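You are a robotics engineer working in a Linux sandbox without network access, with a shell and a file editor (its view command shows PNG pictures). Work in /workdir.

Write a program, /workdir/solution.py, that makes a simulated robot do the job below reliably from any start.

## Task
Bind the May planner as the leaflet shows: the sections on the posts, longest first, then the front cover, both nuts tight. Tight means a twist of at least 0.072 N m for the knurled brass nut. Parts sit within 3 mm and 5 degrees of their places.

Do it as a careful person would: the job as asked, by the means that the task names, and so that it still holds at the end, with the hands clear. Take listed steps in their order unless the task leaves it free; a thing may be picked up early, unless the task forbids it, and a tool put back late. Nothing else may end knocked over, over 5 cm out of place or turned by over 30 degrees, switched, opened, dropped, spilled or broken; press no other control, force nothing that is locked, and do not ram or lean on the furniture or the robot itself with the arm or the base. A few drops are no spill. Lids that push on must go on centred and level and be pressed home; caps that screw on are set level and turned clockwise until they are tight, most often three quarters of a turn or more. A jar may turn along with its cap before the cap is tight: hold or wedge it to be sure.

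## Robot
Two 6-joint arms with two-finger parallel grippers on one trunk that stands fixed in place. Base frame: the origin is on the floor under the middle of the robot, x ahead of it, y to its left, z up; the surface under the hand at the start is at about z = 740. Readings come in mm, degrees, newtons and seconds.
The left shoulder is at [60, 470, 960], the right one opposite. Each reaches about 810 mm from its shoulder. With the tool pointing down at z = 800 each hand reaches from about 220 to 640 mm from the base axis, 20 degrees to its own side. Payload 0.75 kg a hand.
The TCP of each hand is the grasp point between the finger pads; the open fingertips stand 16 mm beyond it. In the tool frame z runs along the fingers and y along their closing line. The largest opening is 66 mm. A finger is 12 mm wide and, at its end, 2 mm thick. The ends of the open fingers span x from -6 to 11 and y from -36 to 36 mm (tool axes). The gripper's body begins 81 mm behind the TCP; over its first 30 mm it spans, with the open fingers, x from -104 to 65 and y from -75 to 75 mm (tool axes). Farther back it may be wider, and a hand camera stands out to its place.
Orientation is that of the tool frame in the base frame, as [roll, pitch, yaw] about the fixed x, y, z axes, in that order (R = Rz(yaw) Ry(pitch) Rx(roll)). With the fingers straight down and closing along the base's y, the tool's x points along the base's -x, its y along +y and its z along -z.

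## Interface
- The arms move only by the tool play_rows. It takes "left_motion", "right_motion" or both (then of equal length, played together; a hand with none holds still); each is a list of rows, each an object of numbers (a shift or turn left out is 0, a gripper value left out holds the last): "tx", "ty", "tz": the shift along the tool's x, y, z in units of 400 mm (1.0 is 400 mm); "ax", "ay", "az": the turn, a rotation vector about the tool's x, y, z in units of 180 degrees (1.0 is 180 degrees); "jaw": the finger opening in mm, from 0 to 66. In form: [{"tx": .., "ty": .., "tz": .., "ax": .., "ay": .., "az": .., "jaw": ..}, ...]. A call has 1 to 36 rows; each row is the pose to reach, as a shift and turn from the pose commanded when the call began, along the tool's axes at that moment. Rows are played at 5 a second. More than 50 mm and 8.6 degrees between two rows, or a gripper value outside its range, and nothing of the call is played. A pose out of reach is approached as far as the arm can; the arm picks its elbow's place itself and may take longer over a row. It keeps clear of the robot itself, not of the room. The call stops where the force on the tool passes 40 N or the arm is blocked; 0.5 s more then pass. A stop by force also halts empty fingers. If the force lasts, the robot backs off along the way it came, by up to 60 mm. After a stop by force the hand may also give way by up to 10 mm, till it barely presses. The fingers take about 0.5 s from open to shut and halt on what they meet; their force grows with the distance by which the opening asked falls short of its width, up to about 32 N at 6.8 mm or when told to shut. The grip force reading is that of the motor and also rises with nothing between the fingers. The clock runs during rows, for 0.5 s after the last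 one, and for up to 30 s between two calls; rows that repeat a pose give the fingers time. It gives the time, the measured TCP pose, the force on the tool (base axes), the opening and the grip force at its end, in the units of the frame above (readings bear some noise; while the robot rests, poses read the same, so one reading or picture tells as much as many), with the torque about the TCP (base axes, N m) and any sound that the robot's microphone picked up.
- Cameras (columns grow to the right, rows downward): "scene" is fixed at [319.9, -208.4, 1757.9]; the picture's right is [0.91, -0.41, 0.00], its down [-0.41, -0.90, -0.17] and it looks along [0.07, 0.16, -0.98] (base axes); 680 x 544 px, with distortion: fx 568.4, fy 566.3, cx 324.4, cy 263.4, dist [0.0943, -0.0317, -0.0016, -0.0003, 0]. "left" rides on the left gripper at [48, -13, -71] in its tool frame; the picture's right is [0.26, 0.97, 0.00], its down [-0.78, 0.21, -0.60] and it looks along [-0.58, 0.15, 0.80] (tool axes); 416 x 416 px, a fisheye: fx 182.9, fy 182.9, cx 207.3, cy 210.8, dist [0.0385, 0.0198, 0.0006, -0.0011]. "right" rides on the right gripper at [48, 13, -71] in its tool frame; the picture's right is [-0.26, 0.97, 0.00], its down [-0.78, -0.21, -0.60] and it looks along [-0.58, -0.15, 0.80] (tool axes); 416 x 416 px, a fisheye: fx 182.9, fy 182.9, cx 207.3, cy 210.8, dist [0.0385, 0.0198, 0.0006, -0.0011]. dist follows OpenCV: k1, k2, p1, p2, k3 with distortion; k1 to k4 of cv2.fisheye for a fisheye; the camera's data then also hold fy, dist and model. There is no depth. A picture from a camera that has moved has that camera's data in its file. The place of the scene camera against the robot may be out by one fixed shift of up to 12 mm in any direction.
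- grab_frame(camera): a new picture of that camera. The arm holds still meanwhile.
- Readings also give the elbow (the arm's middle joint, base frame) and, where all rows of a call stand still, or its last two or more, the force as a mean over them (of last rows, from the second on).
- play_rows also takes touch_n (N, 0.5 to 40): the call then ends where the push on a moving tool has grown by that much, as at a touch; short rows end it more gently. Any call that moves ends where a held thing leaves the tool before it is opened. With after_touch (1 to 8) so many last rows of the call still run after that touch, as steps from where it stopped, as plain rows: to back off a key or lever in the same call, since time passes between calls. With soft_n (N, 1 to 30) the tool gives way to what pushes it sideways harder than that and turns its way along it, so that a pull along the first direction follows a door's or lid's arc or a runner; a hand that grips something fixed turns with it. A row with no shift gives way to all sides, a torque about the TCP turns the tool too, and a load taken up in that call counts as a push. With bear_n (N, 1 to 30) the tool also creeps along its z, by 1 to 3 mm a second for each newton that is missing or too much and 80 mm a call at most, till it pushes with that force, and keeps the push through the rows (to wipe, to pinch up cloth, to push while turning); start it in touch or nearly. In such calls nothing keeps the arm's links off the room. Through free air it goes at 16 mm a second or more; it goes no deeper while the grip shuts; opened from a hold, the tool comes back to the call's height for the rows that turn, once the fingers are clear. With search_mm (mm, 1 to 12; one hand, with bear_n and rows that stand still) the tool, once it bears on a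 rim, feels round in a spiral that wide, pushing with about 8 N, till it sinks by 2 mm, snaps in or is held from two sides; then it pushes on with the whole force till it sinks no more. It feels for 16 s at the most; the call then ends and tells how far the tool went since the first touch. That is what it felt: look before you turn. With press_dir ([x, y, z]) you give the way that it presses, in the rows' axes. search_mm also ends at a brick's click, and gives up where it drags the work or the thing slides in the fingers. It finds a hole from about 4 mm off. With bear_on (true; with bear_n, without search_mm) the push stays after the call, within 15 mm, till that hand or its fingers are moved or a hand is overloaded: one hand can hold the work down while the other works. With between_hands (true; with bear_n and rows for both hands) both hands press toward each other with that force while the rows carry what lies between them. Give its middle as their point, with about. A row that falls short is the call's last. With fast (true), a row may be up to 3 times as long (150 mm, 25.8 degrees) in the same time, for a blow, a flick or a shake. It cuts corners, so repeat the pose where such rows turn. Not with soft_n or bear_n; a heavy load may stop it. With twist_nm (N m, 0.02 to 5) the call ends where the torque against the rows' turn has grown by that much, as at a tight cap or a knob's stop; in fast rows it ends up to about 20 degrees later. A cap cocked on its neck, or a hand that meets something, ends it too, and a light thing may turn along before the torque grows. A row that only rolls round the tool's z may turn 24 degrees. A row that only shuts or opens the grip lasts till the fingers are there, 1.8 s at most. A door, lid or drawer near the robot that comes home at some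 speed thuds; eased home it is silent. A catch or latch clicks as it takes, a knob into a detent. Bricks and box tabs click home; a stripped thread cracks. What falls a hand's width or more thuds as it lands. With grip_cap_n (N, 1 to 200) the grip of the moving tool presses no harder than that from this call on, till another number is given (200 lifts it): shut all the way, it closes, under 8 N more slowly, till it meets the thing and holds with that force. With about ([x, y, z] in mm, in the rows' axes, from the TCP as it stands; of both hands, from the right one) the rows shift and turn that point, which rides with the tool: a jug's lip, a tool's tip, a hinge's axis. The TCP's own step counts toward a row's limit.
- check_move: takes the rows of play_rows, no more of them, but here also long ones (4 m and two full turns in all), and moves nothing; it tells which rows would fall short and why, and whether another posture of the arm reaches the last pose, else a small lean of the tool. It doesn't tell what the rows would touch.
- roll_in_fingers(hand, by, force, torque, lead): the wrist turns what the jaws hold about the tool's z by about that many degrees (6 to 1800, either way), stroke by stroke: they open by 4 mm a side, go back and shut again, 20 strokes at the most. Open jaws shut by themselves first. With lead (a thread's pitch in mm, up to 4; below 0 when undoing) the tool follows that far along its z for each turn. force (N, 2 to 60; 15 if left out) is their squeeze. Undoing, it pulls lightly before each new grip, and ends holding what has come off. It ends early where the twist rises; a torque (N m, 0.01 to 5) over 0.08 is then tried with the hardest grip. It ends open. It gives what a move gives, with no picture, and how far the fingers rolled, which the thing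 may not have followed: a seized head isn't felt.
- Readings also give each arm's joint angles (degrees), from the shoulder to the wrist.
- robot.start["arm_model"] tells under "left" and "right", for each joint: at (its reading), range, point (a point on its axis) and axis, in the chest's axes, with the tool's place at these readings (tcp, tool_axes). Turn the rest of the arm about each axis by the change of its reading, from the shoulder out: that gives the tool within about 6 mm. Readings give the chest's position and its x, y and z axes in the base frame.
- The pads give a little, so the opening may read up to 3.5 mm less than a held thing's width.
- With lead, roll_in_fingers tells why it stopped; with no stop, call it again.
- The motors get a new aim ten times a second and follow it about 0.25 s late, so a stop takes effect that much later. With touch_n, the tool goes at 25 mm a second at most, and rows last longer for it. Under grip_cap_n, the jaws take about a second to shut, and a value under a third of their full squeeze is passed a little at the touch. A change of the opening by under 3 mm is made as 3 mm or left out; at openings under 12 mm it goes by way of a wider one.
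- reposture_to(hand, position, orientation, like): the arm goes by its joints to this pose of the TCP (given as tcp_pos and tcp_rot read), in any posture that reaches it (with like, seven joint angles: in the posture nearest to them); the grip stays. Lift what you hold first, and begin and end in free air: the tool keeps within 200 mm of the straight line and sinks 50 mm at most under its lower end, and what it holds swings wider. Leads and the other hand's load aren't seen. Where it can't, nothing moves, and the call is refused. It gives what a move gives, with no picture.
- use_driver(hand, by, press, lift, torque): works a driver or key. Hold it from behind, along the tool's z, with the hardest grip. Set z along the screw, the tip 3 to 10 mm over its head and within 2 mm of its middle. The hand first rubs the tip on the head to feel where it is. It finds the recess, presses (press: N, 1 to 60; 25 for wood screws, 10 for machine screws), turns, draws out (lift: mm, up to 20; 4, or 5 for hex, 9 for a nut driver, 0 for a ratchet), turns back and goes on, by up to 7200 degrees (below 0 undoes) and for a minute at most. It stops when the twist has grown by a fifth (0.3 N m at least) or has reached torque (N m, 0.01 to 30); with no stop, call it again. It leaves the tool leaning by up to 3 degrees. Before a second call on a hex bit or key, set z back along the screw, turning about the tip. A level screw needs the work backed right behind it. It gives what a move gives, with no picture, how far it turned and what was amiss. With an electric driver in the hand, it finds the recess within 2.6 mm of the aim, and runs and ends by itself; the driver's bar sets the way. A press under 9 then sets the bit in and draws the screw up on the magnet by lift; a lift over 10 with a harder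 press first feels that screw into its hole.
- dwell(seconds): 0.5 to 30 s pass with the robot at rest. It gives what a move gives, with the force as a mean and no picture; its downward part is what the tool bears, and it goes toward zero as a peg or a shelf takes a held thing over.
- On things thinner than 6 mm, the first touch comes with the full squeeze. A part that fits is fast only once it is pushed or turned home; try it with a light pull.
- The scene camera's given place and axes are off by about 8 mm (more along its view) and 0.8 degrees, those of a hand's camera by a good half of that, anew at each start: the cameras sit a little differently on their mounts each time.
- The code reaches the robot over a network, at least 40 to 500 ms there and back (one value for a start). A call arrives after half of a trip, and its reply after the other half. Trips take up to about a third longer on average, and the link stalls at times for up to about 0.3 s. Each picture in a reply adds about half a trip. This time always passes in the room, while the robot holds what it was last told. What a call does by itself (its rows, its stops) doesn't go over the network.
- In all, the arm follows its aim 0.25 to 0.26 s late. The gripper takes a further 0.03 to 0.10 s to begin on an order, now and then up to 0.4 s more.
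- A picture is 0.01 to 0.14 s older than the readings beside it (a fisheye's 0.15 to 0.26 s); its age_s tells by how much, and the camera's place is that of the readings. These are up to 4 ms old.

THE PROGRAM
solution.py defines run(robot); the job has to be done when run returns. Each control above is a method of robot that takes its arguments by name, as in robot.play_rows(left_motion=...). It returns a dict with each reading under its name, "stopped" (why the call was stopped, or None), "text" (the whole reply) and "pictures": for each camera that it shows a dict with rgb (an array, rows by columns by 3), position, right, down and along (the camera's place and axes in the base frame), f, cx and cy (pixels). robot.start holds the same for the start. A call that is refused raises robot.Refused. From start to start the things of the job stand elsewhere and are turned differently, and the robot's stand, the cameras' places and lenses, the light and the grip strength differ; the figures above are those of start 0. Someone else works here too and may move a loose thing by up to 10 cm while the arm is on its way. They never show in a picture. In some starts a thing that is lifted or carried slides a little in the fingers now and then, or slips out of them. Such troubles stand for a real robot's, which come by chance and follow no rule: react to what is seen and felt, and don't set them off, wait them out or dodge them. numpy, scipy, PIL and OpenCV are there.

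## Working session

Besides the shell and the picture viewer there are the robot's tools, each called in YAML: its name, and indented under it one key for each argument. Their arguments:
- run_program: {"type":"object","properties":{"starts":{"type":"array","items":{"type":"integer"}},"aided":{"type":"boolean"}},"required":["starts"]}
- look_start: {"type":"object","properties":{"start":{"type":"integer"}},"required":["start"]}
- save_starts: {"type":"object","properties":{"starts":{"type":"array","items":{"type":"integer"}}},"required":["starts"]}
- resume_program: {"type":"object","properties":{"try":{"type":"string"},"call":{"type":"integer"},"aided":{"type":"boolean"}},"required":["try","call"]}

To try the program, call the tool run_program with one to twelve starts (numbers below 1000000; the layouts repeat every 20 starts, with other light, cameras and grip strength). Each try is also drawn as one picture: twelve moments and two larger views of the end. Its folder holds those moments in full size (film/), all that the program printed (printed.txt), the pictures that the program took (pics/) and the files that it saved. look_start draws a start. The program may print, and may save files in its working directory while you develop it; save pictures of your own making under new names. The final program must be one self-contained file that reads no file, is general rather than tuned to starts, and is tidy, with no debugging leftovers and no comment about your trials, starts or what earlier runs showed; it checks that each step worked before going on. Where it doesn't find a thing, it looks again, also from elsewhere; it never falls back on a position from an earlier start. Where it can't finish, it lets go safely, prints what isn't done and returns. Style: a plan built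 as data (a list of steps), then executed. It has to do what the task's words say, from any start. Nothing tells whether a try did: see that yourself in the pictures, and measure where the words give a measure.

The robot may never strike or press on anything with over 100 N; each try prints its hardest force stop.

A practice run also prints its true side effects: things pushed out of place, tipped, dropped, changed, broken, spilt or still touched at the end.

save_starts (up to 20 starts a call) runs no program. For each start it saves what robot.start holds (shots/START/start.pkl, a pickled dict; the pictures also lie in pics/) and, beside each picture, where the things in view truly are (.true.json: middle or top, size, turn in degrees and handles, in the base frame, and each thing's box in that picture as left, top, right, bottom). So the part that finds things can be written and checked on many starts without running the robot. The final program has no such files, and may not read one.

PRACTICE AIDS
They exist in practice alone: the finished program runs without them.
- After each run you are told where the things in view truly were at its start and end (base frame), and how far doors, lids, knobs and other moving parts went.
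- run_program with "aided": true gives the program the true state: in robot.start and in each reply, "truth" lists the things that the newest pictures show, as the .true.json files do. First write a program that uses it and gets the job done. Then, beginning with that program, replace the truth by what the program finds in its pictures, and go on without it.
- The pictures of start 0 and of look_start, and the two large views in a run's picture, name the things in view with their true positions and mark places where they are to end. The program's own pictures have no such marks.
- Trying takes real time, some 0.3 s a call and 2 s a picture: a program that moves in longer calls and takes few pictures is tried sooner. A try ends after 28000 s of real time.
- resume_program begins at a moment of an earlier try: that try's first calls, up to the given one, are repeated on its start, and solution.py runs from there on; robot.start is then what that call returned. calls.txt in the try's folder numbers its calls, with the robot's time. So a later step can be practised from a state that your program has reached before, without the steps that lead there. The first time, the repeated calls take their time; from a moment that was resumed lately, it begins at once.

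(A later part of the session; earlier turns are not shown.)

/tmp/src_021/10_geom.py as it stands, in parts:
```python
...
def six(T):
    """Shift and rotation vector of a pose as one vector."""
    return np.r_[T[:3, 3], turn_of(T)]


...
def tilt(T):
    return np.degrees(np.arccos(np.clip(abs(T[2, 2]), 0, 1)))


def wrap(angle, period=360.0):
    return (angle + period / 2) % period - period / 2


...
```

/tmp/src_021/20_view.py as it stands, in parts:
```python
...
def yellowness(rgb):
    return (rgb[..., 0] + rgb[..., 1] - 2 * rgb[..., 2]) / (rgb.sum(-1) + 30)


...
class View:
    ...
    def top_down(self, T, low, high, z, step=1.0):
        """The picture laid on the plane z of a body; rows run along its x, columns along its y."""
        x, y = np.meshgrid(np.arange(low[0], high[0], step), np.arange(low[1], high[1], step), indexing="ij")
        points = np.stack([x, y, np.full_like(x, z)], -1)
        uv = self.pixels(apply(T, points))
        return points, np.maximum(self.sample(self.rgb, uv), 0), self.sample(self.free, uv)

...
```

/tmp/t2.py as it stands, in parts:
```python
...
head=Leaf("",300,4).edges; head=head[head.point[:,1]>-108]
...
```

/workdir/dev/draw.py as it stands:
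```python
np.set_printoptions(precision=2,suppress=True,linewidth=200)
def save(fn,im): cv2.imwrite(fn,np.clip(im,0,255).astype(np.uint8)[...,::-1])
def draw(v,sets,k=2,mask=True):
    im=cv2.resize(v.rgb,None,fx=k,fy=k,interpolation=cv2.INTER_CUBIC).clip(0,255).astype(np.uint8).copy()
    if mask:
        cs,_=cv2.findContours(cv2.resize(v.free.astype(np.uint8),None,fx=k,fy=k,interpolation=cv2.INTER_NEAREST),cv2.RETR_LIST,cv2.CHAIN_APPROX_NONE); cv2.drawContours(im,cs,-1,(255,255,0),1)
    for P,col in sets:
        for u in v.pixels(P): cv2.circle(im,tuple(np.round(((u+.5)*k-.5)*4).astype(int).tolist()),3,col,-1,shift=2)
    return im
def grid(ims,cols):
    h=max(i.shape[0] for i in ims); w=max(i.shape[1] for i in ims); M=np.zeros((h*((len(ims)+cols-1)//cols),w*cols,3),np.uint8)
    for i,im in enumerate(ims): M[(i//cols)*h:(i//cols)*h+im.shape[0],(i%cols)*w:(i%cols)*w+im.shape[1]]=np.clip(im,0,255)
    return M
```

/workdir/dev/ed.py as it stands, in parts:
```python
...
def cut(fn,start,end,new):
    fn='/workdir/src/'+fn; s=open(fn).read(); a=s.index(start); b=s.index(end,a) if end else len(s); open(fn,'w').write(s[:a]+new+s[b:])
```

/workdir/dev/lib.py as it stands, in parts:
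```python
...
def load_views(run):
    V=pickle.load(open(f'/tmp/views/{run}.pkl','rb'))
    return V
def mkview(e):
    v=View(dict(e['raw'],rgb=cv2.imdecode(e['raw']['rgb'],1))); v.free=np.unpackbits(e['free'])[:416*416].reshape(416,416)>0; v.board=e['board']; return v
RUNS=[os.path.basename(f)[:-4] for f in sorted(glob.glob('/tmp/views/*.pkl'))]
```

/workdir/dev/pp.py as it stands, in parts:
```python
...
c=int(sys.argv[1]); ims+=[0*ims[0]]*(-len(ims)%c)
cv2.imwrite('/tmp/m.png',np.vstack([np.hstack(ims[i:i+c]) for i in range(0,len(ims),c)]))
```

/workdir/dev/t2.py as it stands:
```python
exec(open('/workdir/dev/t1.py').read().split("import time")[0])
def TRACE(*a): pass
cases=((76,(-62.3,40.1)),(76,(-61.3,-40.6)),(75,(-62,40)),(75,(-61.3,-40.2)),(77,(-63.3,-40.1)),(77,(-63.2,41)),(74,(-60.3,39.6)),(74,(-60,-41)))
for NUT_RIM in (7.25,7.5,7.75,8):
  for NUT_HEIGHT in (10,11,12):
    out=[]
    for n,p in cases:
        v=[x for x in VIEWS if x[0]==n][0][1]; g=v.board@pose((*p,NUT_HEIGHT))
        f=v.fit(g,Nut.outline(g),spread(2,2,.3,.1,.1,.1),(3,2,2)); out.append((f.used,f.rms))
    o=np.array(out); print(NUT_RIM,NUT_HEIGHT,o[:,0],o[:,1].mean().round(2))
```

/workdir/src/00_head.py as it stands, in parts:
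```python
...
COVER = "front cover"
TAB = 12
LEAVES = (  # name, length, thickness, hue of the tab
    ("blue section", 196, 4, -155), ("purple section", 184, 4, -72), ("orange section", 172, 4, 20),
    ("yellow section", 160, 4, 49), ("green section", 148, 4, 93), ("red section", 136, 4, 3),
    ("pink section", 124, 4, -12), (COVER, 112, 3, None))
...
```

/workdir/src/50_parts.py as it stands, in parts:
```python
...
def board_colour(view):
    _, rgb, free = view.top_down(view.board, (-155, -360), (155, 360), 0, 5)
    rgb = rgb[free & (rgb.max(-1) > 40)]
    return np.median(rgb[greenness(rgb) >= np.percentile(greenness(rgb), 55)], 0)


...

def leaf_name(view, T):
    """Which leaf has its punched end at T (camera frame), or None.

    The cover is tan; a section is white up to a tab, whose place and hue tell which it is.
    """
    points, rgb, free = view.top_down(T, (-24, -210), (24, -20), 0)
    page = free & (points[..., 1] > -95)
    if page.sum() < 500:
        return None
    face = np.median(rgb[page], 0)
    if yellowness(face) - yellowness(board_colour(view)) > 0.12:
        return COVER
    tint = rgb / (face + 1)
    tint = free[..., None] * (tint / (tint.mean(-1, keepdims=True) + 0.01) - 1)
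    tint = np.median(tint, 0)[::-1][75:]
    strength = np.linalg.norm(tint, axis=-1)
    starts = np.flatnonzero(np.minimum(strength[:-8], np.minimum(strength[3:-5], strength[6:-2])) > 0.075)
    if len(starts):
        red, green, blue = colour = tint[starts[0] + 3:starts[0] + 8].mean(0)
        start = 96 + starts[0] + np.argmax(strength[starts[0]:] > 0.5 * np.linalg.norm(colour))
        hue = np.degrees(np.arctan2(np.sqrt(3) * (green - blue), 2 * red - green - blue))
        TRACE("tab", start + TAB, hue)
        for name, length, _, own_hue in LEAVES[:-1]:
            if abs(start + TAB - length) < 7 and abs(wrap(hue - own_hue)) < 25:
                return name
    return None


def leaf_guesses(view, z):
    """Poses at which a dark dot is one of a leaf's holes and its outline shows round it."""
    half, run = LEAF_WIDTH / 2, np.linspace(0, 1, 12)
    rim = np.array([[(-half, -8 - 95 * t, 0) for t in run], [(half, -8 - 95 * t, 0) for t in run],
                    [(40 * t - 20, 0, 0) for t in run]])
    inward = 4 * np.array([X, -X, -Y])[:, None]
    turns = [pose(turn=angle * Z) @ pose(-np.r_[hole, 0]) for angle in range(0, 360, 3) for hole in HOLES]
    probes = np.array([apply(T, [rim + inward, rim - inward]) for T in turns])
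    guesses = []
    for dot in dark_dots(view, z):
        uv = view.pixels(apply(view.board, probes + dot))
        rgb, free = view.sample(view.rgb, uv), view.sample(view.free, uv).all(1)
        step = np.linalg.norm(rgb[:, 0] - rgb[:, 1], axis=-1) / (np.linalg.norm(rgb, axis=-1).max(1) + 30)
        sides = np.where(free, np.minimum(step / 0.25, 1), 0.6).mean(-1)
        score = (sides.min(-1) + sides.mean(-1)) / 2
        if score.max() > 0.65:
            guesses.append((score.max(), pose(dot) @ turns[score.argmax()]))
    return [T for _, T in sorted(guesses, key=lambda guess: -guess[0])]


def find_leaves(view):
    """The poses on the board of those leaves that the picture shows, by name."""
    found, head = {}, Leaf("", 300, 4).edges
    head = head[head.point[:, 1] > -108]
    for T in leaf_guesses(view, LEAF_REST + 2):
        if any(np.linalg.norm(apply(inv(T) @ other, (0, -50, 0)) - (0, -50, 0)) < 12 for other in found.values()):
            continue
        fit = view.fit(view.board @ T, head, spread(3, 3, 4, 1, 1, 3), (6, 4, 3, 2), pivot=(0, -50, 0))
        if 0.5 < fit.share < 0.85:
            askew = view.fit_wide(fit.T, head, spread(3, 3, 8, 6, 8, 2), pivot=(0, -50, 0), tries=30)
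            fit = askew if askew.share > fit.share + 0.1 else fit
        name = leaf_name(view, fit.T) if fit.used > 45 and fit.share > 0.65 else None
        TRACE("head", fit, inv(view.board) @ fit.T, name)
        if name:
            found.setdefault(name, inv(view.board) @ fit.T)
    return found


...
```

```bash
cd /workdir; cat src/20_view.py src/40_board.py
```

```text
# ---------------------------------------------------------------- pictures

def greenness(rgb):
    return (rgb[..., 1] - rgb[..., 0]) / (rgb[..., 1] + rgb[..., 0] + 10)


def yellowness(rgb):
    return (rgb[..., 0] + rgb[..., 1] - 2 * rgb[..., 2]) / (rgb.sum(-1) + 30)


class Edges:
    """Sample points on a body's outline.

    Each has its place, the way along the edge, the way toward the brighter side and the
    height of the wall that drops from it (0 where only the outline can be seen). The channel
    tells what brighter means: lighter, or more like wood or brass, which shadows don't mimic.
    """

    def __init__(self, point=(), along=(), bright=(), wall=(), channel="light"):
        self.point, self.along, self.bright = (np.reshape(a, (-1, 3)) for a in (point, along, bright))
        self.wall, self.channel = np.asarray(wall, float), channel

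    @staticmethod
    def line(a, b, bright, wall=0.0, step=3.0):
        a, b = np.asarray(a, float), np.asarray(b, float)
        n = max(2, int(np.linalg.norm(b - a) / step))
        point = a + ((np.arange(n) + 0.5) / n)[:, None] * (b - a)
        return Edges(point, np.tile(unit(b - a), (n, 1)), np.tile(bright, (n, 1)), np.full(n, wall))

    @staticmethod
    def rectangle(x0, x1, y0, y1, z=0.0, wall=0.0, step=3.0, sign=1):
        m = 1.5
        return (Edges.line((x0, y0 + m, z), (x0, y1 - m, z), sign * X, wall, step)
                + Edges.line((x1, y0 + m, z), (x1, y1 - m, z), -sign * X, wall, step)
                + Edges.line((x0 + m, y0, z), (x1 - m, y0, z), sign * Y, wall, step)
                + Edges.line((x0 + m, y1, z), (x1 - m, y1, z), -sign * Y, wall, step))

    @staticmethod
    def circle(centre, radius, sign, wall=0.0, count=12):
        angle = (np.arange(count) + 0.5) * 2 * np.pi / count
        out = np.column_stack([np.cos(angle), np.sin(angle), 0 * angle])
        return Edges(centre + radius * out, np.cross(Z, out), -sign * out, np.full(count, wall))

    def __add__(self, other):
        return Edges(*(np.concatenate([getattr(self, k), getattr(other, k)])
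                       for k in ("point", "along", "bright", "wall")), self.channel)

    def __getitem__(self, pick):
        return Edges(self.point[pick], self.along[pick], self.bright[pick], self.wall[pick], self.channel)

    def __len__(self):
        return len(self.wall)

    def moved(self, T):
        R = T[:3, :3].T
        return Edges(apply(T, self.point), self.along @ R, self.bright @ R, self.wall, self.channel)


class Box:
    """A solid that hides what lies behind it."""

    def __init__(self, low, high, T=None):
        self.low, self.high = np.asarray(low, float), np.asarray(high, float)
        self.T = np.eye(4) if T is None else T

    def moved(self, T):
        return Box(self.low, self.high, T @ self.T)

    def hides(self, eye, points, margin):
        I = inv(self.T)
        eye = apply(I, eye)
        ray = apply(I, points) - eye
        ray[abs(ray) < 1e-9] = 1e-9
        grow = np.array([margin, margin, 0])
        a, b = (self.low - grow - eye) / ray, (self.high + grow - eye) / ray
        enter, leave = np.minimum(a, b).max(-1), np.maximum(a, b).min(-1)
        return (enter < leave) & (leave > 0) & ((1 - enter) * np.linalg.norm(ray, axis=-1) > 0.5)


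class Fit:
    """A body's pose in the camera's frame, with the evidence for it."""

    def __init__(self, T, cov, used, seen, rms):
        self.T, self.cov, self.used, self.seen, self.rms = T, cov, used, seen, rms
        self.share = used / max(seen, 1)
        self.sigma = np.sqrt(np.diag(cov))


class View:
    """One picture of a hand's fisheye camera."""

    def __init__(self, picture):
        self.rgb = np.asarray(picture["rgb"], np.float32)
        self.focal = np.array([picture["f"], picture["fy"]], float)
        self.centre = np.array([picture["cx"], picture["cy"]], float)
        self.dist = np.asarray(picture["dist"], float)
        self.read = frame(picture["position"], picture["right"], picture["down"], picture["along"])
        smooth = cv2.GaussianBlur(self.rgb, (0, 0), 0.6)
        self.channels = {"light": smooth.max(2), "wood": smooth[..., 0] - 0.9 * smooth[..., 2] + 40,
                         "brass": smooth @ np.float32((1, 1, -2)) + 20}
        height, width = self.rgb.shape[:2]
        v, u = np.mgrid[:height, :width]
        self.lens = ((np.hypot(u - self.centre[0], v - self.centre[1]) < LENS_CIRCLE * width)
                     & (np.minimum(u, width - 1 - u) > 2) & (np.minimum(v, height - 1 - v) > 2))
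        self.free = self.lens.copy()

    def bend(self, theta):
        k, t2 = self.dist, theta * theta
        return theta * (1 + t2 * (k[0] + t2 * (k[1] + t2 * (k[2] + t2 * k[3]))))

    def pixels(self, points):
        r = np.hypot(points[..., 0], points[..., 1])
        scale = self.bend(np.minimum(np.arctan2(r, points[..., 2]), 2.0)) / np.maximum(r, 1e-9)
        return self.centre + self.focal * points[..., :2] * scale[..., None]

    def rays(self, uv):
        m = (np.asarray(uv, float) - self.centre) / self.focal
        r = np.maximum(np.linalg.norm(m, axis=-1), 1e-9)
        table = np.linspace(0, 2, 800)
        theta = np.interp(r, self.bend(table), table)
        return np.concatenate([m * (np.sin(theta) / r)[..., None], np.cos(theta)[..., None]], -1)

    @staticmethod
    def sample(image, uv):
        grid = np.asarray(uv, np.float32).reshape(-1, 2)
        count = len(grid)
        grid = np.concatenate([grid, np.zeros((256 - count % 256, 2), np.float32)]).reshape(-1, 256, 2)
        if image.dtype == bool:
            out = cv2.remap(image.astype(np.uint8), grid, None, cv2.INTER_NEAREST) > 0
        else:
            out = cv2.remap(image, grid, None, cv2.INTER_CUBIC)
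        return out.reshape((-1,) + image.shape[2:])[:count].reshape(np.shape(uv)[:-1] + image.shape[2:])

    def visible(self, points, solids=(), margin=1.5):
        """Which points (camera frame) are in the picture and hidden by no finger or solid."""
        seen = self.sample(self.free, self.pixels(points))
        for solid in solids:
            seen &= ~solid.hides(np.zeros(3), points, margin)
        return seen

    def top_down(self, T, low, high, z, step=1.0):
        """The picture laid on the plane z of a body; rows run along its x, columns along its y."""
        x, y = np.meshgrid(np.arange(low[0], high[0], step), np.arange(low[1], high[1], step), indexing="ij")
        points = np.stack([x, y, np.full_like(x, z)], -1)
        uv = self.pixels(apply(T, points))
        return points, np.maximum(self.sample(self.rgb, uv), 0), self.sample(self.free, uv)

    def across(self, edges):
        """The samples' pixels and the direction from there to the brighter side."""
        uv = self.pixels(edges.point)
        normal = unit(self.pixels(edges.point + 0.1 * edges.along) - uv)[:, ::-1] * [-1, 1]
        return uv, normal * np.sign(((self.pixels(edges.point + 0.1 * edges.bright) - uv) * normal).sum(1))[:, None]

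    def find_edges(self, edges, reach):
        """For each sample (camera frame), the nearest strong edge across it in the picture."""
        uv, normal = self.across(edges)
        tangent = normal[:, ::-1] * [-1, 1]
        offset = np.arange(-reach - 1.5, reach + 1.6, 0.25)
        grid = uv[:, None] + offset[None, :, None] * normal[:, None]
        image = self.channels[edges.channel]
        profile = sum(self.sample(image, grid + s * tangent[:, None]) for s in (-1, 0, 1)) / 3
        rise = profile[:, 8:] - profile[:, :-8]
        level = (profile[:, 8:] + profile[:, :-8]) / 2
        offset = offset[4:-4]
        peak = (rise[:, 1:-1] >= rise[:, :-2]) & (rise[:, 1:-1] > rise[:, 2:])
        peak &= rise[:, 1:-1] > 9 + 0.07 * level[:, 1:-1]
        if reach > 4:
            peak &= self.sample(self.free, grid[:, 5:-5])
        score = peak * np.sqrt(abs(rise[:, 1:-1])) * np.exp(-0.5 * (offset[1:-1] / reach) ** 2)
        k, i = np.arange(len(uv)), score.argmax(1) + 1
        before, top, after = rise[k, i - 1], rise[k, i], rise[k, i + 1]
        shift = offset[i] + 0.125 * (before - after) / np.minimum(before - 2 * top + after, -1e-6)
        return uv + np.clip(shift, -reach, reach)[:, None] * normal, normal, score.max(1) > 0

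    def fit(self, T, edges, doubt, reaches=(8, 5, 3, 2), solids=(), pivot=(0, 0, 0), noise=EDGE_NOISE):
        """Lay a body's edges on the picture.

        T is the guess of its pose in the camera's frame and doubt the covariance of that guess
        (mm, degrees; along the body's axes, about the pivot).
        """
        T = T @ pose(pivot)
        edges = edges.moved(pose(-np.asarray(pivot, float)))
        prior = np.linalg.inv(doubt)
        x, cov, used, seen, rms = np.zeros(6), doubt, 0, 0, np.inf
        for reach in reaches:
            now = T @ pose(x[:3], x[3:])
            shown = edges[self.visible(apply(now, edges.point), solids)]
            if len(shown) < 6:
                used = 0
                break
            eye = inv(now)[:3, 3]
            wall = shown.wall * (((eye - shown.point) * shown.bright).sum(1) < 0)
            shown.point = shown.point - 0.5 * wall[:, None] * Z
            found, normal, hit = self.find_edges(shown.moved(now), reach)

            def miss(v, points=shown.point):
                return ((self.pixels(apply(T @ pose(v[:3], v[3:]), points)) - found) * normal).sum(1)

            blur = np.hypot(noise, 1.5 * (miss(x, shown.point + 0.5 * wall[:, None] * Z) - miss(x)))
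            for _ in range(4):
                r = miss(x)
                J = np.column_stack([(miss(x + 0.01 * e) - r) / 0.01 for e in np.eye(6)])
                width = np.hypot(blur, 0.12 * reach if reach > 2 else 0)
                w = hit / width ** 2 / (1 + (r / (1.5 * width)) ** 2) ** (1 if reach > 3 else 2)
                H = J.T @ (J * w[:, None]) + prior
                x = x - np.linalg.solve(H, J.T @ (w * r) + prior @ x)
            r, sharp = miss(x), blur < 1.0
            good = hit & sharp & (abs(r) < 2.5 * blur)
            cov, used, seen = np.linalg.inv(H), int(good.sum()), int(sharp.sum())
            rms = float(np.sqrt(np.mean(r[good] ** 2))) if used else np.inf
        return Fit(T @ pose(x[:3], x[3:]) @ pose(-np.asarray(pivot, float)), cov, used, seen, rms)

    def fit_wide(self, T, edges, doubt, solids=(), pivot=(0, 0, 0), tries=60):
        """Like fit, for a rough guess: first the best of many poses around it is picked."""
        random = np.random.default_rng(0)
        pivot = np.asarray(pivot, float)
        thin = edges[::max(1, len(edges) // 250)]
        ranked = []
        for v in np.vstack([np.zeros(6), 0.8 * random.multivariate_normal(np.zeros(6), doubt, tries)]):
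            guess = T @ pose(pivot) @ pose(v[:3], v[3:]) @ pose(-pivot)
            shown = thin.moved(guess)
            shown = shown[self.visible(shown.point, solids)]
            if len(shown) > 6:
                ranked.append((self.find_edges(shown, 5)[2].sum() - 0.3 * len(shown), guess))
        ranked.sort(key=lambda entry: -entry[0])
        fits = [self.fit(guess, edges, doubt, (14, 9, 6, 4, 3, 2, 2), solids, pivot)
                for guess in [T] + [guess for _, guess in ranked[:4]]]
        return max(fits, key=lambda f: f.used * f.share)

    def best_shift(self, T, edges, shifts):
        """T, moved by that one of the shifts (body axes) at which the edges show most contrast."""
        uv = self.pixels(apply(T, edges.point + shifts[:, None]))
        across = 2 * self.across(edges.moved(T))[1]
        image = self.channels[edges.channel]
        bright, dark = self.sample(image, uv + across), self.sample(image, uv - across)
        contrast = np.clip((bright - dark) / (bright + dark + 20), -0.2, 0.4)
        return T @ pose(shifts[(contrast * self.sample(self.free, uv)).sum(1).argmax()])

    def mask_hand(self, tool, jaw):
        """Mark what the fingers and the gripper's body hide; tool is its pose in the camera's frame."""
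        hidden = np.zeros(self.lens.shape, np.uint8)
        solids = [np.array(part) * (1, side, 1) + (0, side * jaw / 2, 0)
                  for side in (-1, 1) for part in FINGER_SOLIDS] + [np.array(PALM_SOLID)]
        share = np.linspace(0, 1, 12)[:, None]
        for corners in solids:
            for face in ConvexHull(corners).simplices:
                a, b, c = corners[face]
                rim = np.vstack([a + share * (b - a), b + share * (c - b), c + share * (a - c)])
                cv2.fillPoly(hidden, [np.round(self.pixels(apply(tool, rim))).astype(np.int32)], 1)
        self.free = self.lens & (cv2.dilate(hidden, np.ones((3, 3)), iterations=3) == 0)


# ---------------------------------------------------------------- the board

def finger_edges(jaw):
    edges = Edges()
    for side in (-1, 1):
        flip, out = np.array([1, side, 1]), side * jaw / 2 * Y
        for a, b, (start, end), free in FINGER_OUTLINE:
            a, b = a * flip + out, b * flip + out
            edges += Edges.line(a + start * (b - a), a + end * (b - a), unit(free * flip), step=1.5)
    return edges


def board_edges():
    width, length, _ = BOARD_SIZE
    edges = Edges.rectangle(-width / 2, width / 2, -length / 2, length / 2, step=6, sign=-1)
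    near, far = CRADLE_ENDS
    for side in (-1, 1):
        x = CRADLE_X + side * LEAF_WIDTH / 2
        edges += Edges.line((x, 3 - near, CRADLE_TOP), (x, near - 3, CRADLE_TOP), -side * X, 3, 4)
        edges += Edges.line((CRADLE_X + 2 - CRADLE_HALF_WIDTH, side * far, CRADLE_TOP),
                            (CRADLE_X - 2 + CRADLE_HALF_WIDTH, side * far, CRADLE_TOP), -side * Y, CRADLE_TOP, 2)
        x = CRADLE_X + side * CRADLE_HALF_WIDTH
        for end in (-1, 1):
            edges += Edges.line((x, end * (near + 2), CRADLE_TOP), (x, end * (far - 2), CRADLE_TOP),
                                -side * X, CRADLE_TOP, 2)
    edges.channel = "wood"
    return edges


def search_board(views, cameras):
    """The rough pose of the board, which is greener than the table round it."""
    step, half = 10, np.array([400, 700])
    inner = (BOARD_SIZE[1] // step | 1, BOARD_SIZE[0] // step | 1)
    best = (0.012 * inner[0] * inner[1], None)
    for yaw in range(-30, 31, 3):
        T, vote = pose((500, 0, TABLE_HEIGHT + BOARD_SIZE[2]), yaw * Z), 0
        for view, camera in zip(views, cameras):
            points, rgb, free = view.top_down(inv(camera) @ T, -half, half, 0, step)
            green, free = greenness(rgb), free & (rgb.max(-1) > 55)
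            vote = vote + free * np.clip(green - np.percentile(green[free], (10, 90)).mean(), -0.06, 0.06)
        inside, around = (cv2.boxFilter(vote, -1, (inner[0] + rim, inner[1] + rim), normalize=False,
                                        borderType=cv2.BORDER_CONSTANT) for rim in (0, 10))
        score = 2 * inside - around
        if score.max() > best[0]:
            best = score.max(), T @ pose(points[np.unravel_index(score.argmax(), score.shape)])
    return best[1]


class Anchor:
    """A camera's pose as read, its true pose as the board shows it and the doubt that was left."""

    def __init__(self, arm, read, true, doubt):
        self.arm, self.camera, self.doubt = arm, true, doubt
        self.read = read @ inv(arm.given_mount)

    @property
    def true(self):
        return self.camera @ inv(self.arm.mount)

    def doubt_at(self, read):
        step = six(inv(self.read) @ read)
        far = np.linalg.norm(step[:3]) + 3 * np.linalg.norm(step[3:])
        return self.doubt + spread(*[0.15 + 0.02 * far] * 3, *[0.06 + 0.008 * far] * 3)


class Board:
    """Where the board lies, and how each arm's readings map onto it."""

    def __init__(self, arms):
        self.arms, self.edges, self.T = arms, board_edges(), np.eye(4)

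    def error(self, arm, read):
        """The shift and the turn that lead from a reading to the true pose (base axes)."""
        known, true = arm.anchor.read, arm.anchor.true
        swing = arm.plane(read) @ arm.plane(known).T
        return true[:3, 3] - known[:3, 3], swing @ true[:3, :3] @ known[:3, :3].T @ swing.T

    def true_of(self, arm, read):
        """The tool's pose on the board for a reading."""
        shift, turn = self.error(arm, read)
        return inv(self.T) @ frame(read[:3, 3] + shift, *(turn @ read[:3, :3]).T)

    def read_of(self, arm, true):
        """The reading at which the tool has this pose on the board."""
        read = true = self.T @ true
        for _ in range(3):
            shift, turn = self.error(arm, read)
            read = frame(true[:3, 3] - shift, *(turn.T @ true[:3, :3]).T)
        return read

    def recall(self, arm, read):
        """Go by the anchor that tells most about this reading."""
        arm.anchor = min(arm.anchors, key=lambda anchor: np.trace(anchor.doubt_at(read)[:3, :3]))

    def glance(self, arm):
        """A picture; its attribute board is the board's pose in it, as far as that is known."""
        view = arm.picture()
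        self.recall(arm, arm.read)
        view.board = inv(self.true_of(arm, arm.read) @ arm.mount)
        return view

    def locate(self, arm, view, doubt, solids, held=(), least=35):
        """The board's fit to a picture, or None."""
        tool = (inv(view.board) @ inv(arm.mount))[:3, 3]
        hiding = [solid.moved(view.board) for solid in solids] + [solid.moved(inv(arm.mount)) for solid in held]
        if np.trace(doubt[:3, :3]) > 12:
            fit = view.fit_wide(view.board, self.edges, doubt, hiding, tool)
        else:
            fit = view.fit(view.board, self.edges, doubt, (5, 3, 2), hiding, tool)
        TRACE("track", arm, view, fit, self.edges, hiding)
        return fit if fit.used >= least and fit.share > 0.5 else None

    def keep(self, arm, view, fit):
        view.board, arm.anchor = fit.T, Anchor(arm, view.read, self.T @ inv(fit.T), fit.cov)
        arm.anchors.append(arm.anchor)

    def track(self, arm, view, solids, held=()):
        """Find the board near its place in a picture and keep that as an anchor; tells whether it was found."""
        doubt = arm.anchor.doubt_at(arm.read)
        fit = self.locate(arm, view, doubt, solids, held)
        if fit is None:
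            fit = self.locate(arm, view, doubt + spread(15, 15, 5, 2, 2, 3), solids, held, 80)
            if fit is None:
                return False
            shift = (inv(arm.mount @ fit.T) - inv(arm.mount @ view.board))[:3, 3]
            expect(np.linalg.norm(shift) < 8 + 2 * np.sqrt(doubt[0, 0]), "the board has moved")
        self.keep(arm, view, fit)
        return True

    def find(self, solids):
        """Search for the board in a picture from each hand, far apart; returns the pictures, or None."""
        if all(arm.anchors for arm in self.arms):
            views = [self.glance(arm) for arm in self.arms]
            cameras, doubt = [self.T @ inv(view.board) for view in views], spread(10, 10, 4, 1.5, 1.5, 2)
        else:
            views = [arm.picture() for arm in self.arms]
            cameras, doubt = [view.read for view in views], spread(22, 22, 8, 4, 4, 5)
        guess, fits = search_board(views, cameras), []
        if guess is None:
            return None
        for arm, view, camera in zip(self.arms, views, cameras):
            view.board = inv(camera) @ guess
            fits.append(self.locate(arm, view, doubt, solids, least=80)
                        or self.locate(arm, view, doubt + spread(15, 15, 5, 2, 2, 3), solids, least=80))
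        if None in fits:
            return None
        read = np.array([arm.read[:3, 3] for arm in self.arms])
        true = np.array([inv(arm.mount @ fit.T)[:3, 3] for arm, fit in zip(self.arms, fits)])
        a, b = read[0] - read[1], true[0] - true[1]
        T = pose(turn=np.degrees(np.arctan2(a[1], a[0]) - np.arctan2(b[1], b[0])) * Z)
        T[:3, 3] = (read - apply(T, true)).mean(0)
        if np.linalg.norm(apply(T, true) - apply(self.T, true), axis=1).max() > 3:
            self.T = T
            for arm in self.arms:
                arm.anchors, arm.knows_posts = [], False
        for arm, view, fit in zip(self.arms, views, fits):
            self.keep(arm, view, fit)
        TRACE("board", self.T)
        return views
```

```bash
cd /workdir; cat /tmp/t3.py; cat dev/lib.py; ls /tmp/views; ls runs | tail -30; cat dev/build.py
```

```text
exec(open('/workdir/dev/lib.py').read())
import time
np.set_printoptions(precision=1,suppress=True,linewidth=200)
bad=0;n=0;t=time.time()
for run_ in RUNS:
    V=load_views(run_); first=5 if run_[:3]=='020' else 4
    for e in [e for e in V if e['step']<=3 and e['fits'][0][0]=='track']:
        v=mkview(e); F=find_leaves(v); n+=1
        want={'left':('blue','yellow','green','front'),'right':('purple','orange','red','pink')}[e['side']]
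        got={k.split()[0]:T for k,T in F.items()}
        miss=[w for w in want if w not in got]; odd=[(k,six(T)) for k,T in got.items() if abs(T[2,3]-13)>9 or tilt(T)>7 or (k not in want)]
        if miss or odd: print(run_,e['n'],e['side'],miss,odd)
print(n,time.time()-t)
import glob,pickle,os,sys,json
for _f in sorted(glob.glob('/workdir/src/*.py')): exec(compile(open(_f).read(),_f,'exec'))
exec(open('/workdir/dev/draw.py').read())
def TRACE(*a): pass
def load_views(run):
    V=pickle.load(open(f'/tmp/views/{run}.pkl','rb'))
    return V
def mkview(e):
    v=View(dict(e['raw'],rgb=cv2.imdecode(e['raw']['rgb'],1))); v.free=np.unpackbits(e['free'])[:416*416].reshape(416,416)>0; v.board=e['board']; return v
RUNS=[os.path.basename(f)[:-4] for f in sorted(glob.glob('/tmp/views/*.pkl'))]
020_start10.pkl
020_start10.txt
020_start2.pkl
020_start2.txt
020_start4.pkl
020_start4.txt
020_start5.pkl
020_start5.txt
020_start7.pkl
020_start7.txt
020_start8.pkl
020_start8.txt
020_start9.pkl
020_start9.txt
021_start1.pkl
021_start1.txt
021_start11.pkl
021_start11.txt
021_start18.pkl
021_start18.txt
021_start3.pkl
021_start3.txt
021_start6.pkl
021_start6.txt
021_start7.pkl
021_start7.txt
021_start8.pkl
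021_start8.txt
021_start9.pkl
021_start9.txt
s_020_start10
s_020_start2
s_020_start4
s_020_start5
s_020_start7
s_020_start8
s_020_start9
s_021_start1
s_021_start11
s_021_start18
s_021_start3
s_021_start6
s_021_start7
s_021_start8
s_021_start9
014_start0
015_start0
016_start0
017_start0
018_start0
019_start1
019_start18
019_start4
019_start7
020_start1
020_start10
020_start11
020_start18
020_start2
020_start3
020_start4
020_start5
020_start6
020_start7
020_start8
020_start9
021_start1
021_start11
021_start18
021_start3
021_start6
021_start7
021_start8
021_start9
022_start9
# usage: build.py [final | RUN NCALLS [experiment.py]]
import sys,glob,re,os
src=''.join(open(f).read() for f in sorted(glob.glob('/workdir/src/*.py')))
if len(sys.argv)>1 and sys.argv[1]=='final':
    src=''.join(l for l in src.splitlines(True) if not l.strip().startswith('TRACE('))
else:
    snap=f'/workdir/runs/{sys.argv[1]}/snap_{sys.argv[2]}.pkl' if len(sys.argv)>2 else None
    assert not snap or os.path.exists(snap),snap
    src+='\nnp.set_printoptions(precision=2,suppress=True,linewidth=200)\nSNAP=%r\n'%(snap,)+open('/workdir/dev/trace.py').read()
    if len(sys.argv)>3: src+='\n'+open(sys.argv[3]).read()
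compile(src,'solution.py','exec'); open('/workdir/solution.py','w').write(src)
```

```bash
cd /workdir; cat > /tmp/t4.py <<'EOF'
exec(open('/workdir/dev/lib.py').read())
import time
np.set_printoptions(precision=1,suppress=True,linewidth=200)
log=[]
def TRACE(*a): log.append(a)
tiles=[]
for run_ in RUNS:
    V=load_views(run_)
    for e in [e for e in V if e['step']<=3 and e['fits'][0][0]=='track']:
        log.clear()
        v=mkview(e); F=find_leaves(v)
        want={'left':('blue','yellow','green','front'),'right':('purple','orange','red','pink')}[e['side']]
        got={k.split()[0]:T for k,T in F.items()}
        miss=[w for w in want if w not in got]; odd=[(k,six(T)) for k,T in got.items() if abs(T[2,3]-13)>9 or tilt(T)>7 or (k not in want)]
        if miss or odd:
            print(run_,e['n'],e['step'],e['side'],miss,odd)
            for l in log:
                if l[0]=='head' and l[3] is None and l[1].used>30: print('    head',l[1].used,l[1].seen,six(l[2]))
                if l[0]=='tab': print('    tab %.0f %.0f'%l[1:],end='')
            print()
            tiles.append(cv2.putText(v.rgb.astype(np.uint8)[...,::-1].copy(),f"{run_} {e['n']} {miss}",(5,15),0,0.45,(255,255,255)))
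while len(tiles)%4: tiles.append(tiles[0]*0)
cv2.imwrite('/tmp/m.png',np.vstack([np.hstack(tiles[i:i+4]) for i in range(0,len(tiles),4)]))
EOF
python /tmp/t4.py
```

```text
020_start2 2 1 left ['yellow'] []
    tab 195 -155    tab 148 77    head 40 82 [127.3 335.7  13.8   0.2  -0.4  -0. ]
    head 40 82 [127.3 335.7  13.8   0.2  -0.4  -0. ]

020_start2 10 3 left ['yellow'] []
    tab 196 -156    tab 147 77    head 35 79 [132.2 337.3   8.7   0.5   0.3  -0.1]
    head 35 79 [132.3 337.2   8.4   0.5   0.3  -0.1]

020_start2 10 3 right ['red'] []
    tab 125 -2    tab 184 -60    tab 173 26    head 34 78 [ 133.  -186.4    6.6   -0.4    0.6   -0.2]
    head 34 78 [ 133.  -186.3    6.5   -0.4    0.6   -0.2]

020_start2 12 3 left ['yellow'] []
    tab 196 -156    tab 148 77    head 78 122 [134.1 336.9   7.1   0.4   0.9  -0.1]
    head 78 122 [134.  336.9   7.3   0.4   0.9  -0.1]

020_start7 2 1 right ['purple'] []
    tab 124 -11    tab 171 18    tab 138 -2    head 128 128 [-127.6 -163.    12.5    0.2   -0.1    0. ]
    head 128 128 [-127.6 -163.    12.5    0.2   -0.1    0. ]

020_start7 10 3 left ['yellow'] []
    tab 194 -149    tab 149 107    head 79 122 [130.7 334.5  11.9   0.1   0.2  -0.1]
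    head 79 122 [130.6 334.5  11.9   0.1   0.1  -0.1]

021_start11 2 1 right ['purple'] []
    tab 171 22    tab 137 4    tab 125 -2    tab 185 -44    head 124 124 [-126.4 -162.9   15.9   -0.6    1.6    0.4]
    tab 185 -44    head 124 124 [-126.6 -162.8   15.7   -0.6    1.6    0.4]

021_start11 8 2 right ['purple'] []
    tab 124 5    tab 170 27    tab 138 5    tab 185 -36    head 115 121 [-125.8 -163.4   16.9   -0.8    1.3    0.5]
    tab 185 -37    head 115 121 [-125.9 -163.2   16.7   -0.8    1.4    0.6]

021_start18 2 1 left ['yellow'] []
    tab 196 -153    tab 148 93    head 31 62 [125.8 334.9  13.8   0.3  -0.7  -0.2]

021_start18 2 1 right ['orange'] []
    tab 124 -8    tab 184 -69    head 126 126 [  42.1 -169.6   13.2   -0.7   -0.9   -0.5]
    head 126 126 [  42.1 -169.6   13.2   -0.7   -0.9   -0.5]
    tab 138 1
021_start18 10 3 left ['yellow'] []
    tab 195 -151    tab 148 93    head 35 79 [132.5 334.   15.4   0.1  -0.8  -0.3]
    head 35 79 [132.4 334.   15.6   0.1  -0.8  -0.3]

021_start18 12 3 left ['yellow'] []
    tab 195 -151    tab 148 94    head 77 122 [134.3 334.4   7.    0.7   0.8  -0.3]
    head 78 122 [134.5 334.4   6.7   0.6   0.7  -0.3]

021_start3 2 1 right [] [('front', array([  50.4, -106.8,   14.5,    0.7,    1.2,  179.9]))]
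    tab 173 20    tab 138 2    tab 186 -69    tab 125 -3
021_start7 2 1 right ['purple'] []
    tab 124 -11    tab 172 18    tab 138 -1    head 128 128 [-127.8 -163.    12.3    0.2   -0.2    0.1]
    head 128 128 [-127.8 -163.    12.3    0.2   -0.2    0.1]

021_start7 10 3 left ['yellow'] []
    tab 194 -149    tab 148 107    head 79 122 [130.8 334.3  11.6   0.2   0.1  -0. ]
    head 79 122 [130.8 334.3  11.7   0.2   0.2  -0. ]
```

View /tmp/m.png

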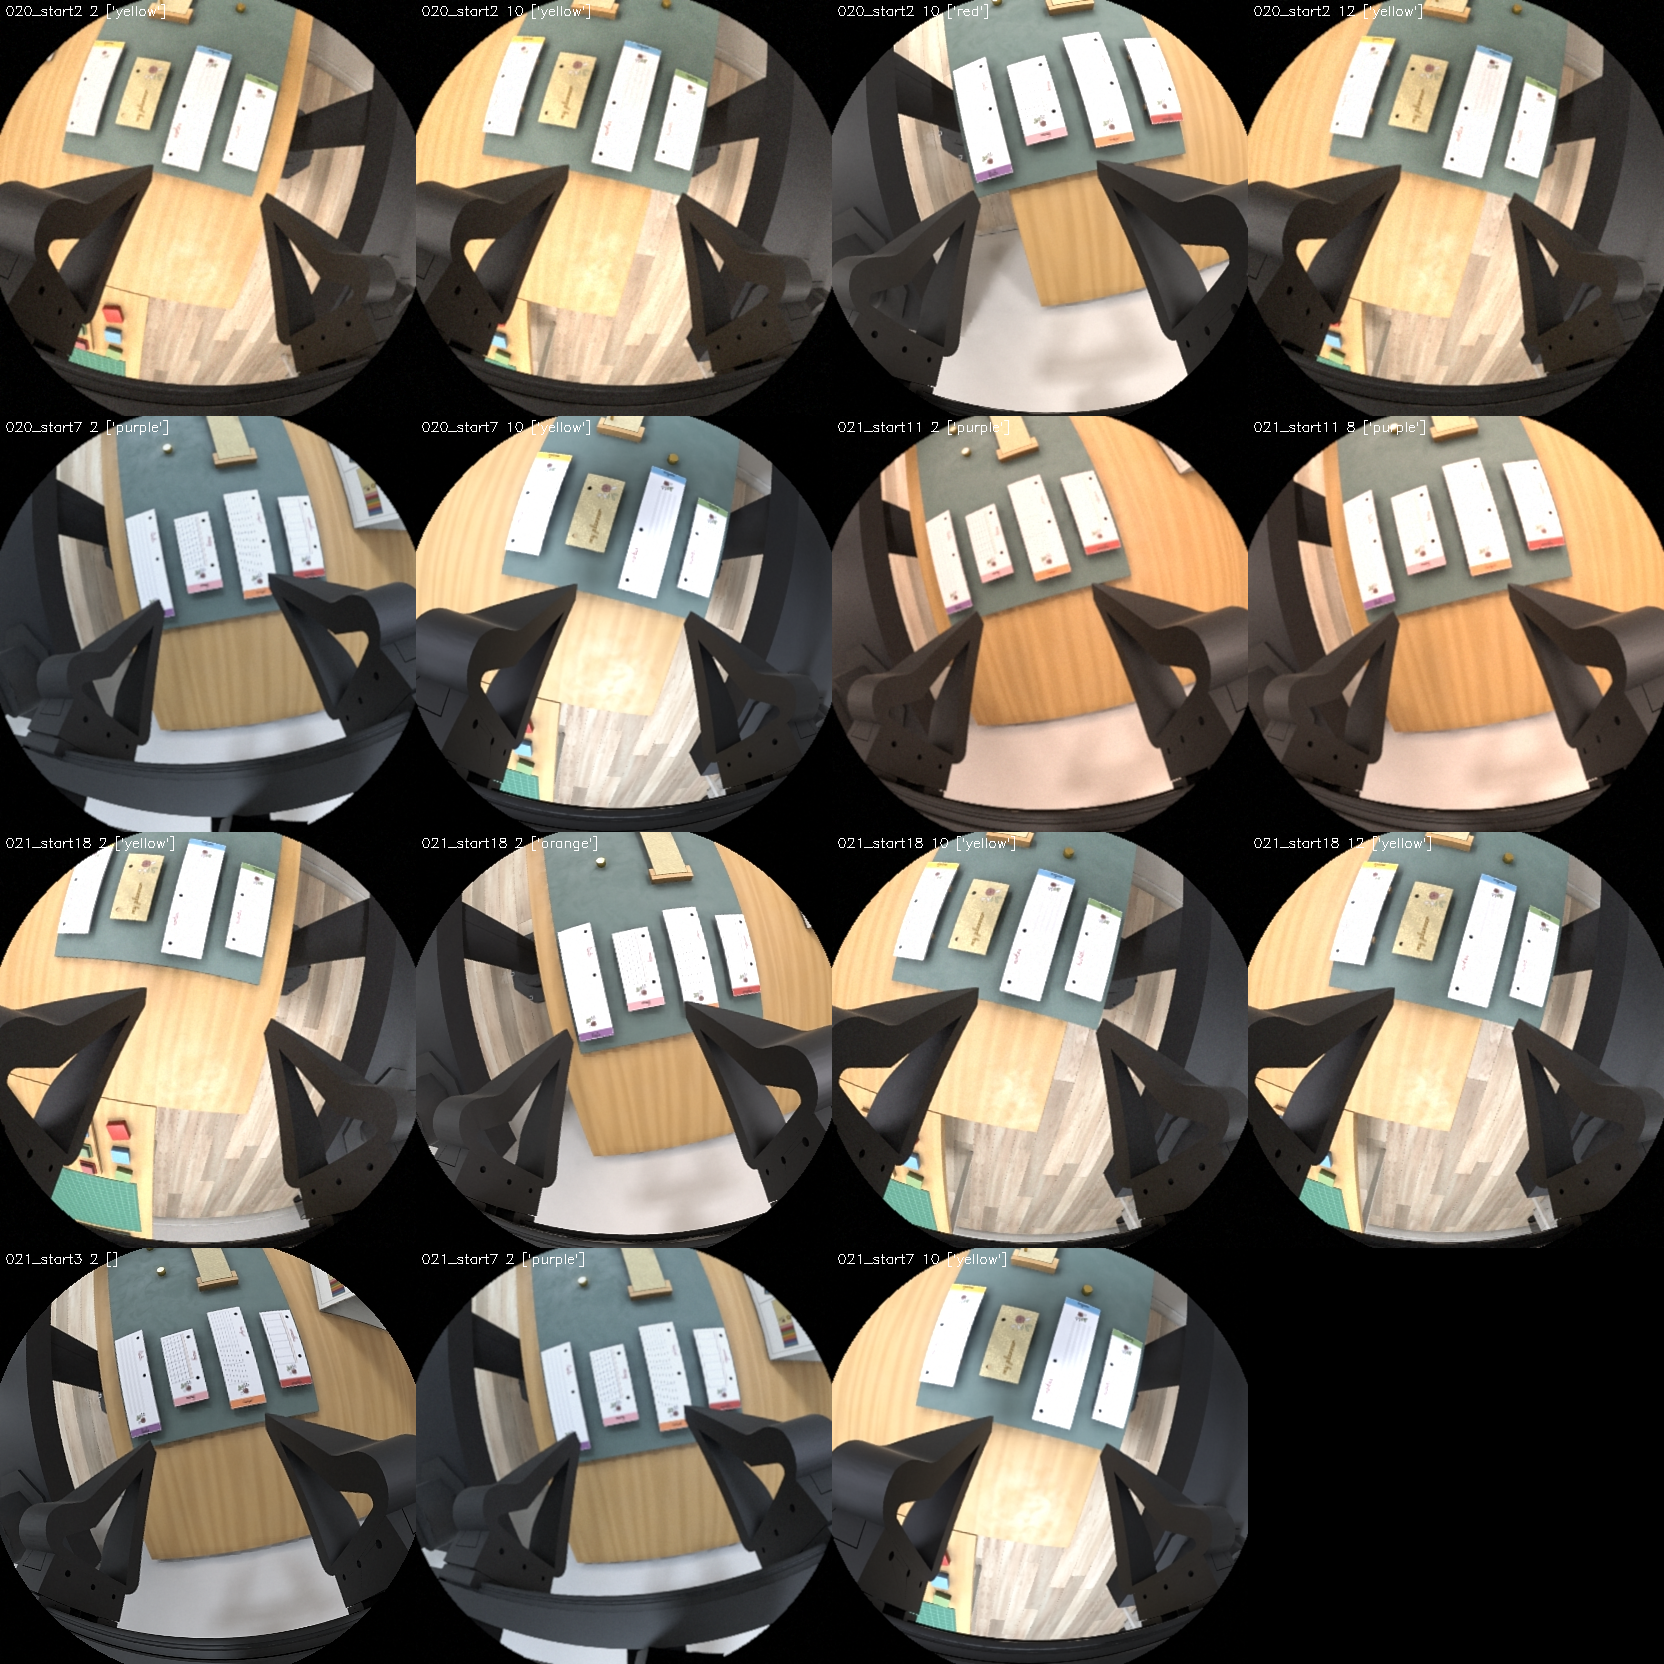

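```bash
cd /workdir; cat dev/ed.py; python - <<'EOF'
import re
p='/workdir/src/50_parts.py'; s=open(p).read()
a=s.index('def leaf_name'); b=s.index('def leaf_guesses')
s=s[:a]+'''def leaf_name(view, T):
    """Which leaf has its punched end at T (camera frame), or None.

    The cover is tan and short; a section is white up to a tab, whose place and hue tell which it is.
    """
    points, rgb, free = view.top_down(T, (-24, -210), (24, -20), 0)
    page, beyond = free & (points[..., 1] > -95), free & (abs(points[..., 1] + 128) < 8)
    if page.sum() < 500:
        return None
    face, tan = np.median(rgb[page], 0), yellowness(board_colour(view)) + 0.12
    if yellowness(face) > tan:
        return COVER if (yellowness(rgb[beyond]) < tan).sum() > 200 else None
    tint = rgb / (face + 1)
    tint = np.ma.array(tint / (tint.mean(-1, keepdims=True) + 0.01) - 1, mask=np.dstack([~free] * 3))
    tint = (np.ma.median(tint, 0).filled(0) * (free.sum(0) > 12)[:, None])[::-1][75:]
    strength, best = np.linalg.norm(tint, axis=-1), (2.0, None)
    coloured = np.minimum(strength[:-8], np.minimum(strength[3:-5], strength[6:-2])) > 0.085
    for first in np.flatnonzero(np.diff(coloured, prepend=False) & coloured)[:2]:
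        red, green, blue = colour = tint[first + 3:first + 8].mean(0)
        end = 96 + first + np.argmax(strength[first:] > 0.5 * np.linalg.norm(colour)) + TAB
        hue = np.degrees(np.arctan2(np.sqrt(3) * (green - blue), 2 * red - green - blue))
        TRACE("tab", end, hue)
        for name, length, _, own_hue in LEAVES[:-1]:
            best = min(best, (((end - length) / 4.5) ** 2 + (wrap(hue - own_hue) / 30) ** 2, name))
    return best[1]


'''+s[b:]
s=s.replace('''    head = head[head.point[:, 1] > -108]
''','''    head = head[head.point[:, 1] > -108]
    head.channel = "grey"
''')
open(p,'w').write(s)
p='/workdir/src/20_view.py'; s=open(p).read()
s=s.replace('''self.channels = {"light": smooth.max(2), "wood": smooth[..., 0] - 0.9 * smooth[..., 2] + 40,
                         "brass": smooth @ np.float32((1, 1, -2)) + 20}''','''self.channels = {"light": smooth.max(2), "grey": smooth.mean(2), "brass": smooth @ np.float32((1, 1, -2)) + 20,
                         "wood": smooth[..., 0] - 0.9 * smooth[..., 2] + 40}''')
open(p,'w').write(s)
EOF
python /tmp/t4.py; cat /tmp/t2.py
```

```text
def sub(fn,old,new,count=1):
    fn='/workdir/src/'+fn; s=open(fn).read(); assert old in s,(fn,old[:60]); open(fn,'w').write(s.replace(old,new) if count==0 else s.replace(old,new,count))
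def cut(fn,start,end,new):
    fn='/workdir/src/'+fn; s=open(fn).read(); a=s.index(start); b=s.index(end,a) if end else len(s); open(fn,'w').write(s[:a]+new+s[b:])
020_start10 8 2 right ['purple'] [('blue', array([-127.8, -162.1,   13.4,   -0.4,    0.5,    0.2]))]
    tab 172 21    tab 205 78    tab 125 -2    tab 182 75    tab 138 3    tab 147 44    tab 186 -68    tab 194 -152
021_start1 2 1 right ['purple'] [('blue', array([-128.1, -162. ,   11.8,    0.2,   -0.2,   -0. ]))]
    tab 125 -1    tab 181 93    tab 173 21    tab 205 89    tab 186 -64    tab 194 -152    tab 137 4    tab 147 54
021_start1 8 2 right ['purple'] [('blue', array([-128.1, -162.1,   12.3,    0. ,    0. ,    0.1]))]
    tab 125 -1    tab 181 105    tab 172 21    tab 138 3    tab 188 101    tab 186 -64    tab 194 -158
021_start18 2 1 left ['yellow'] []
    tab 196 -153    tab 148 93    head 61 62 [125.9 334.9  13.6   0.2  -0.6  -0.2]

021_start18 2 1 right ['orange'] []
    tab 124 -8    tab 140 168    tab 184 -69    tab 192 -132    head 126 126 [  42.1 -169.6   13.1   -0.7   -0.9   -0.5]
    head 126 126 [  42.1 -169.6   13.2   -0.7   -0.9   -0.5]
    tab 138 1    tab 154 168
exec(open('/workdir/dev/lib.py').read())
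np.set_printoptions(precision=2,suppress=True,linewidth=200)
D={n:[] for n,*_ in LEAVES}; last=[None]
def TRACE(tag,*a): last[0]=a
head=Leaf("",300,4).edges; head=head[head.point[:,1]>-108]
for run_ in RUNS:
    V=load_views(run_); ref=dict([e for e in V if e['step']==4][0]['leaves']); first=5 if run_[:3]=='020' else 4
    cases=[]
    for e in [e for e in V if e['step']==3][-2:]:
        for name,T in ref.items():
            if T is not None and (e['side']=='left')==(T[1,3]>0): cases.append((e,name,e['board']@T,'far'))
    for e in V:
        for tag,T,u,s,n in e['fits']:
            if tag in('leaf','held') and u>0.7*s and first<=e['step']<first+8: cases.append((e,LEAVES[e['step']-first][0],T,tag))
    for e,name,T,kind in cases:
        if kind=='held': continue
        v=mkview(e); fit=v.fit(T,head,spread(3,3,4,1,1,3),(6,4,3,2),pivot=(0,-50,0)); last[0]=None
        got=leaf_name(v,fit.T)
        if got!=name: print(run_,e['n'],e['side'],kind,name,'->',got,last[0])
        if last[0]: D[name].append(last[0])
for n,L,*_ in LEAVES[:-1]: print(n,L,np.percentile(D[n],(0,3,50,97,100),axis=0).T.ravel())
```

```bash
cd /workdir; python - <<'EOF'
exec(open('dev/ed.py').read())
cut('50_parts.py','    tint = rgb / (face + 1)','def leaf_guesses','''    tint = rgb / (face + 1)
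    tint = np.ma.array(tint / (tint.mean(-1, keepdims=True) + 0.01) - 1, mask=np.dstack([~free] * 3))
    tint, shown = np.ma.median(tint, 0).filled(0)[-76::-1], free.sum(0)[-76::-1] > 12
    strength = np.linalg.norm(tint, axis=-1) * np.minimum.accumulate(shown)
    coloured = np.minimum(strength[:-8], np.minimum(strength[3:-5], strength[6:-2])) > 0.085
    for first in np.flatnonzero(np.diff(coloured, prepend=False) & coloured)[:2]:
        red, green, blue = colour = tint[first + 3:first + 8].mean(0)
        end = 96 + first + np.argmax(strength[first:] > 0.5 * np.linalg.norm(colour)) + TAB
        hue = np.degrees(np.arctan2(np.sqrt(3) * (green - blue), 2 * red - green - blue))
        TRACE("tab", end, hue)
        misfit, name = min((np.hypot((end - length) / 6, wrap(hue - own_hue) / 42), name)
                           for name, length, _, own_hue in LEAVES[:-1])
        if misfit < 1:
            return name
    return None


''')
EOF
python /tmp/t4.py; sed -i 's/head=head\[head.point\[:,1\]>-108\]/head=head[head.point[:,1]>-108]; head.channel="grey"/' /tmp/t2.py; python /tmp/t2.py
```

```text
021_start18 2 1 left ['yellow'] []
    tab 196 -153    tab 148 93    head 61 62 [125.9 334.9  13.6   0.2  -0.6  -0.2]

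021_start18 2 1 right ['orange'] []
    tab 124 -8    tab 184 -69    head 126 126 [  42.1 -169.6   13.1   -0.7   -0.9   -0.5]
    head 126 126 [  42.1 -169.6   13.2   -0.7   -0.9   -0.5]
    tab 138 1
020_start9 16 left leaf blue section -> None None
021_start11 30 right leaf orange section -> None (np.int64(117), np.float64(2.3060969190019156))
021_start18 16 left leaf blue section -> None None
021_start3 14 left leaf blue section -> None None
021_start9 14 left leaf blue section -> None None
blue section 196 [ 195.    195.    196.    196.    196.   -157.21 -157.06 -155.44 -149.76 -149.21]
purple section 184 [183.   183.   184.   186.   186.   -95.96 -90.24 -66.74 -53.97 -52.05]
orange section 172 [117.   171.   172.   173.   174.     2.31  18.01  20.92  22.56  23.32]
yellow section 160 [160.   160.   160.   161.   161.    42.72  43.39  44.33  55.25  58.61]
green section 148 [148.   148.   148.   149.   149.    77.93  80.17  90.9  105.93 107.17]
red section 136 [136.   136.   137.   138.   138.    -2.11  -1.89   3.61   4.46   4.66]
pink section 124 [124.   124.   124.   125.74 126.   -31.66 -27.75  -1.72  -0.56  -0.52]
```

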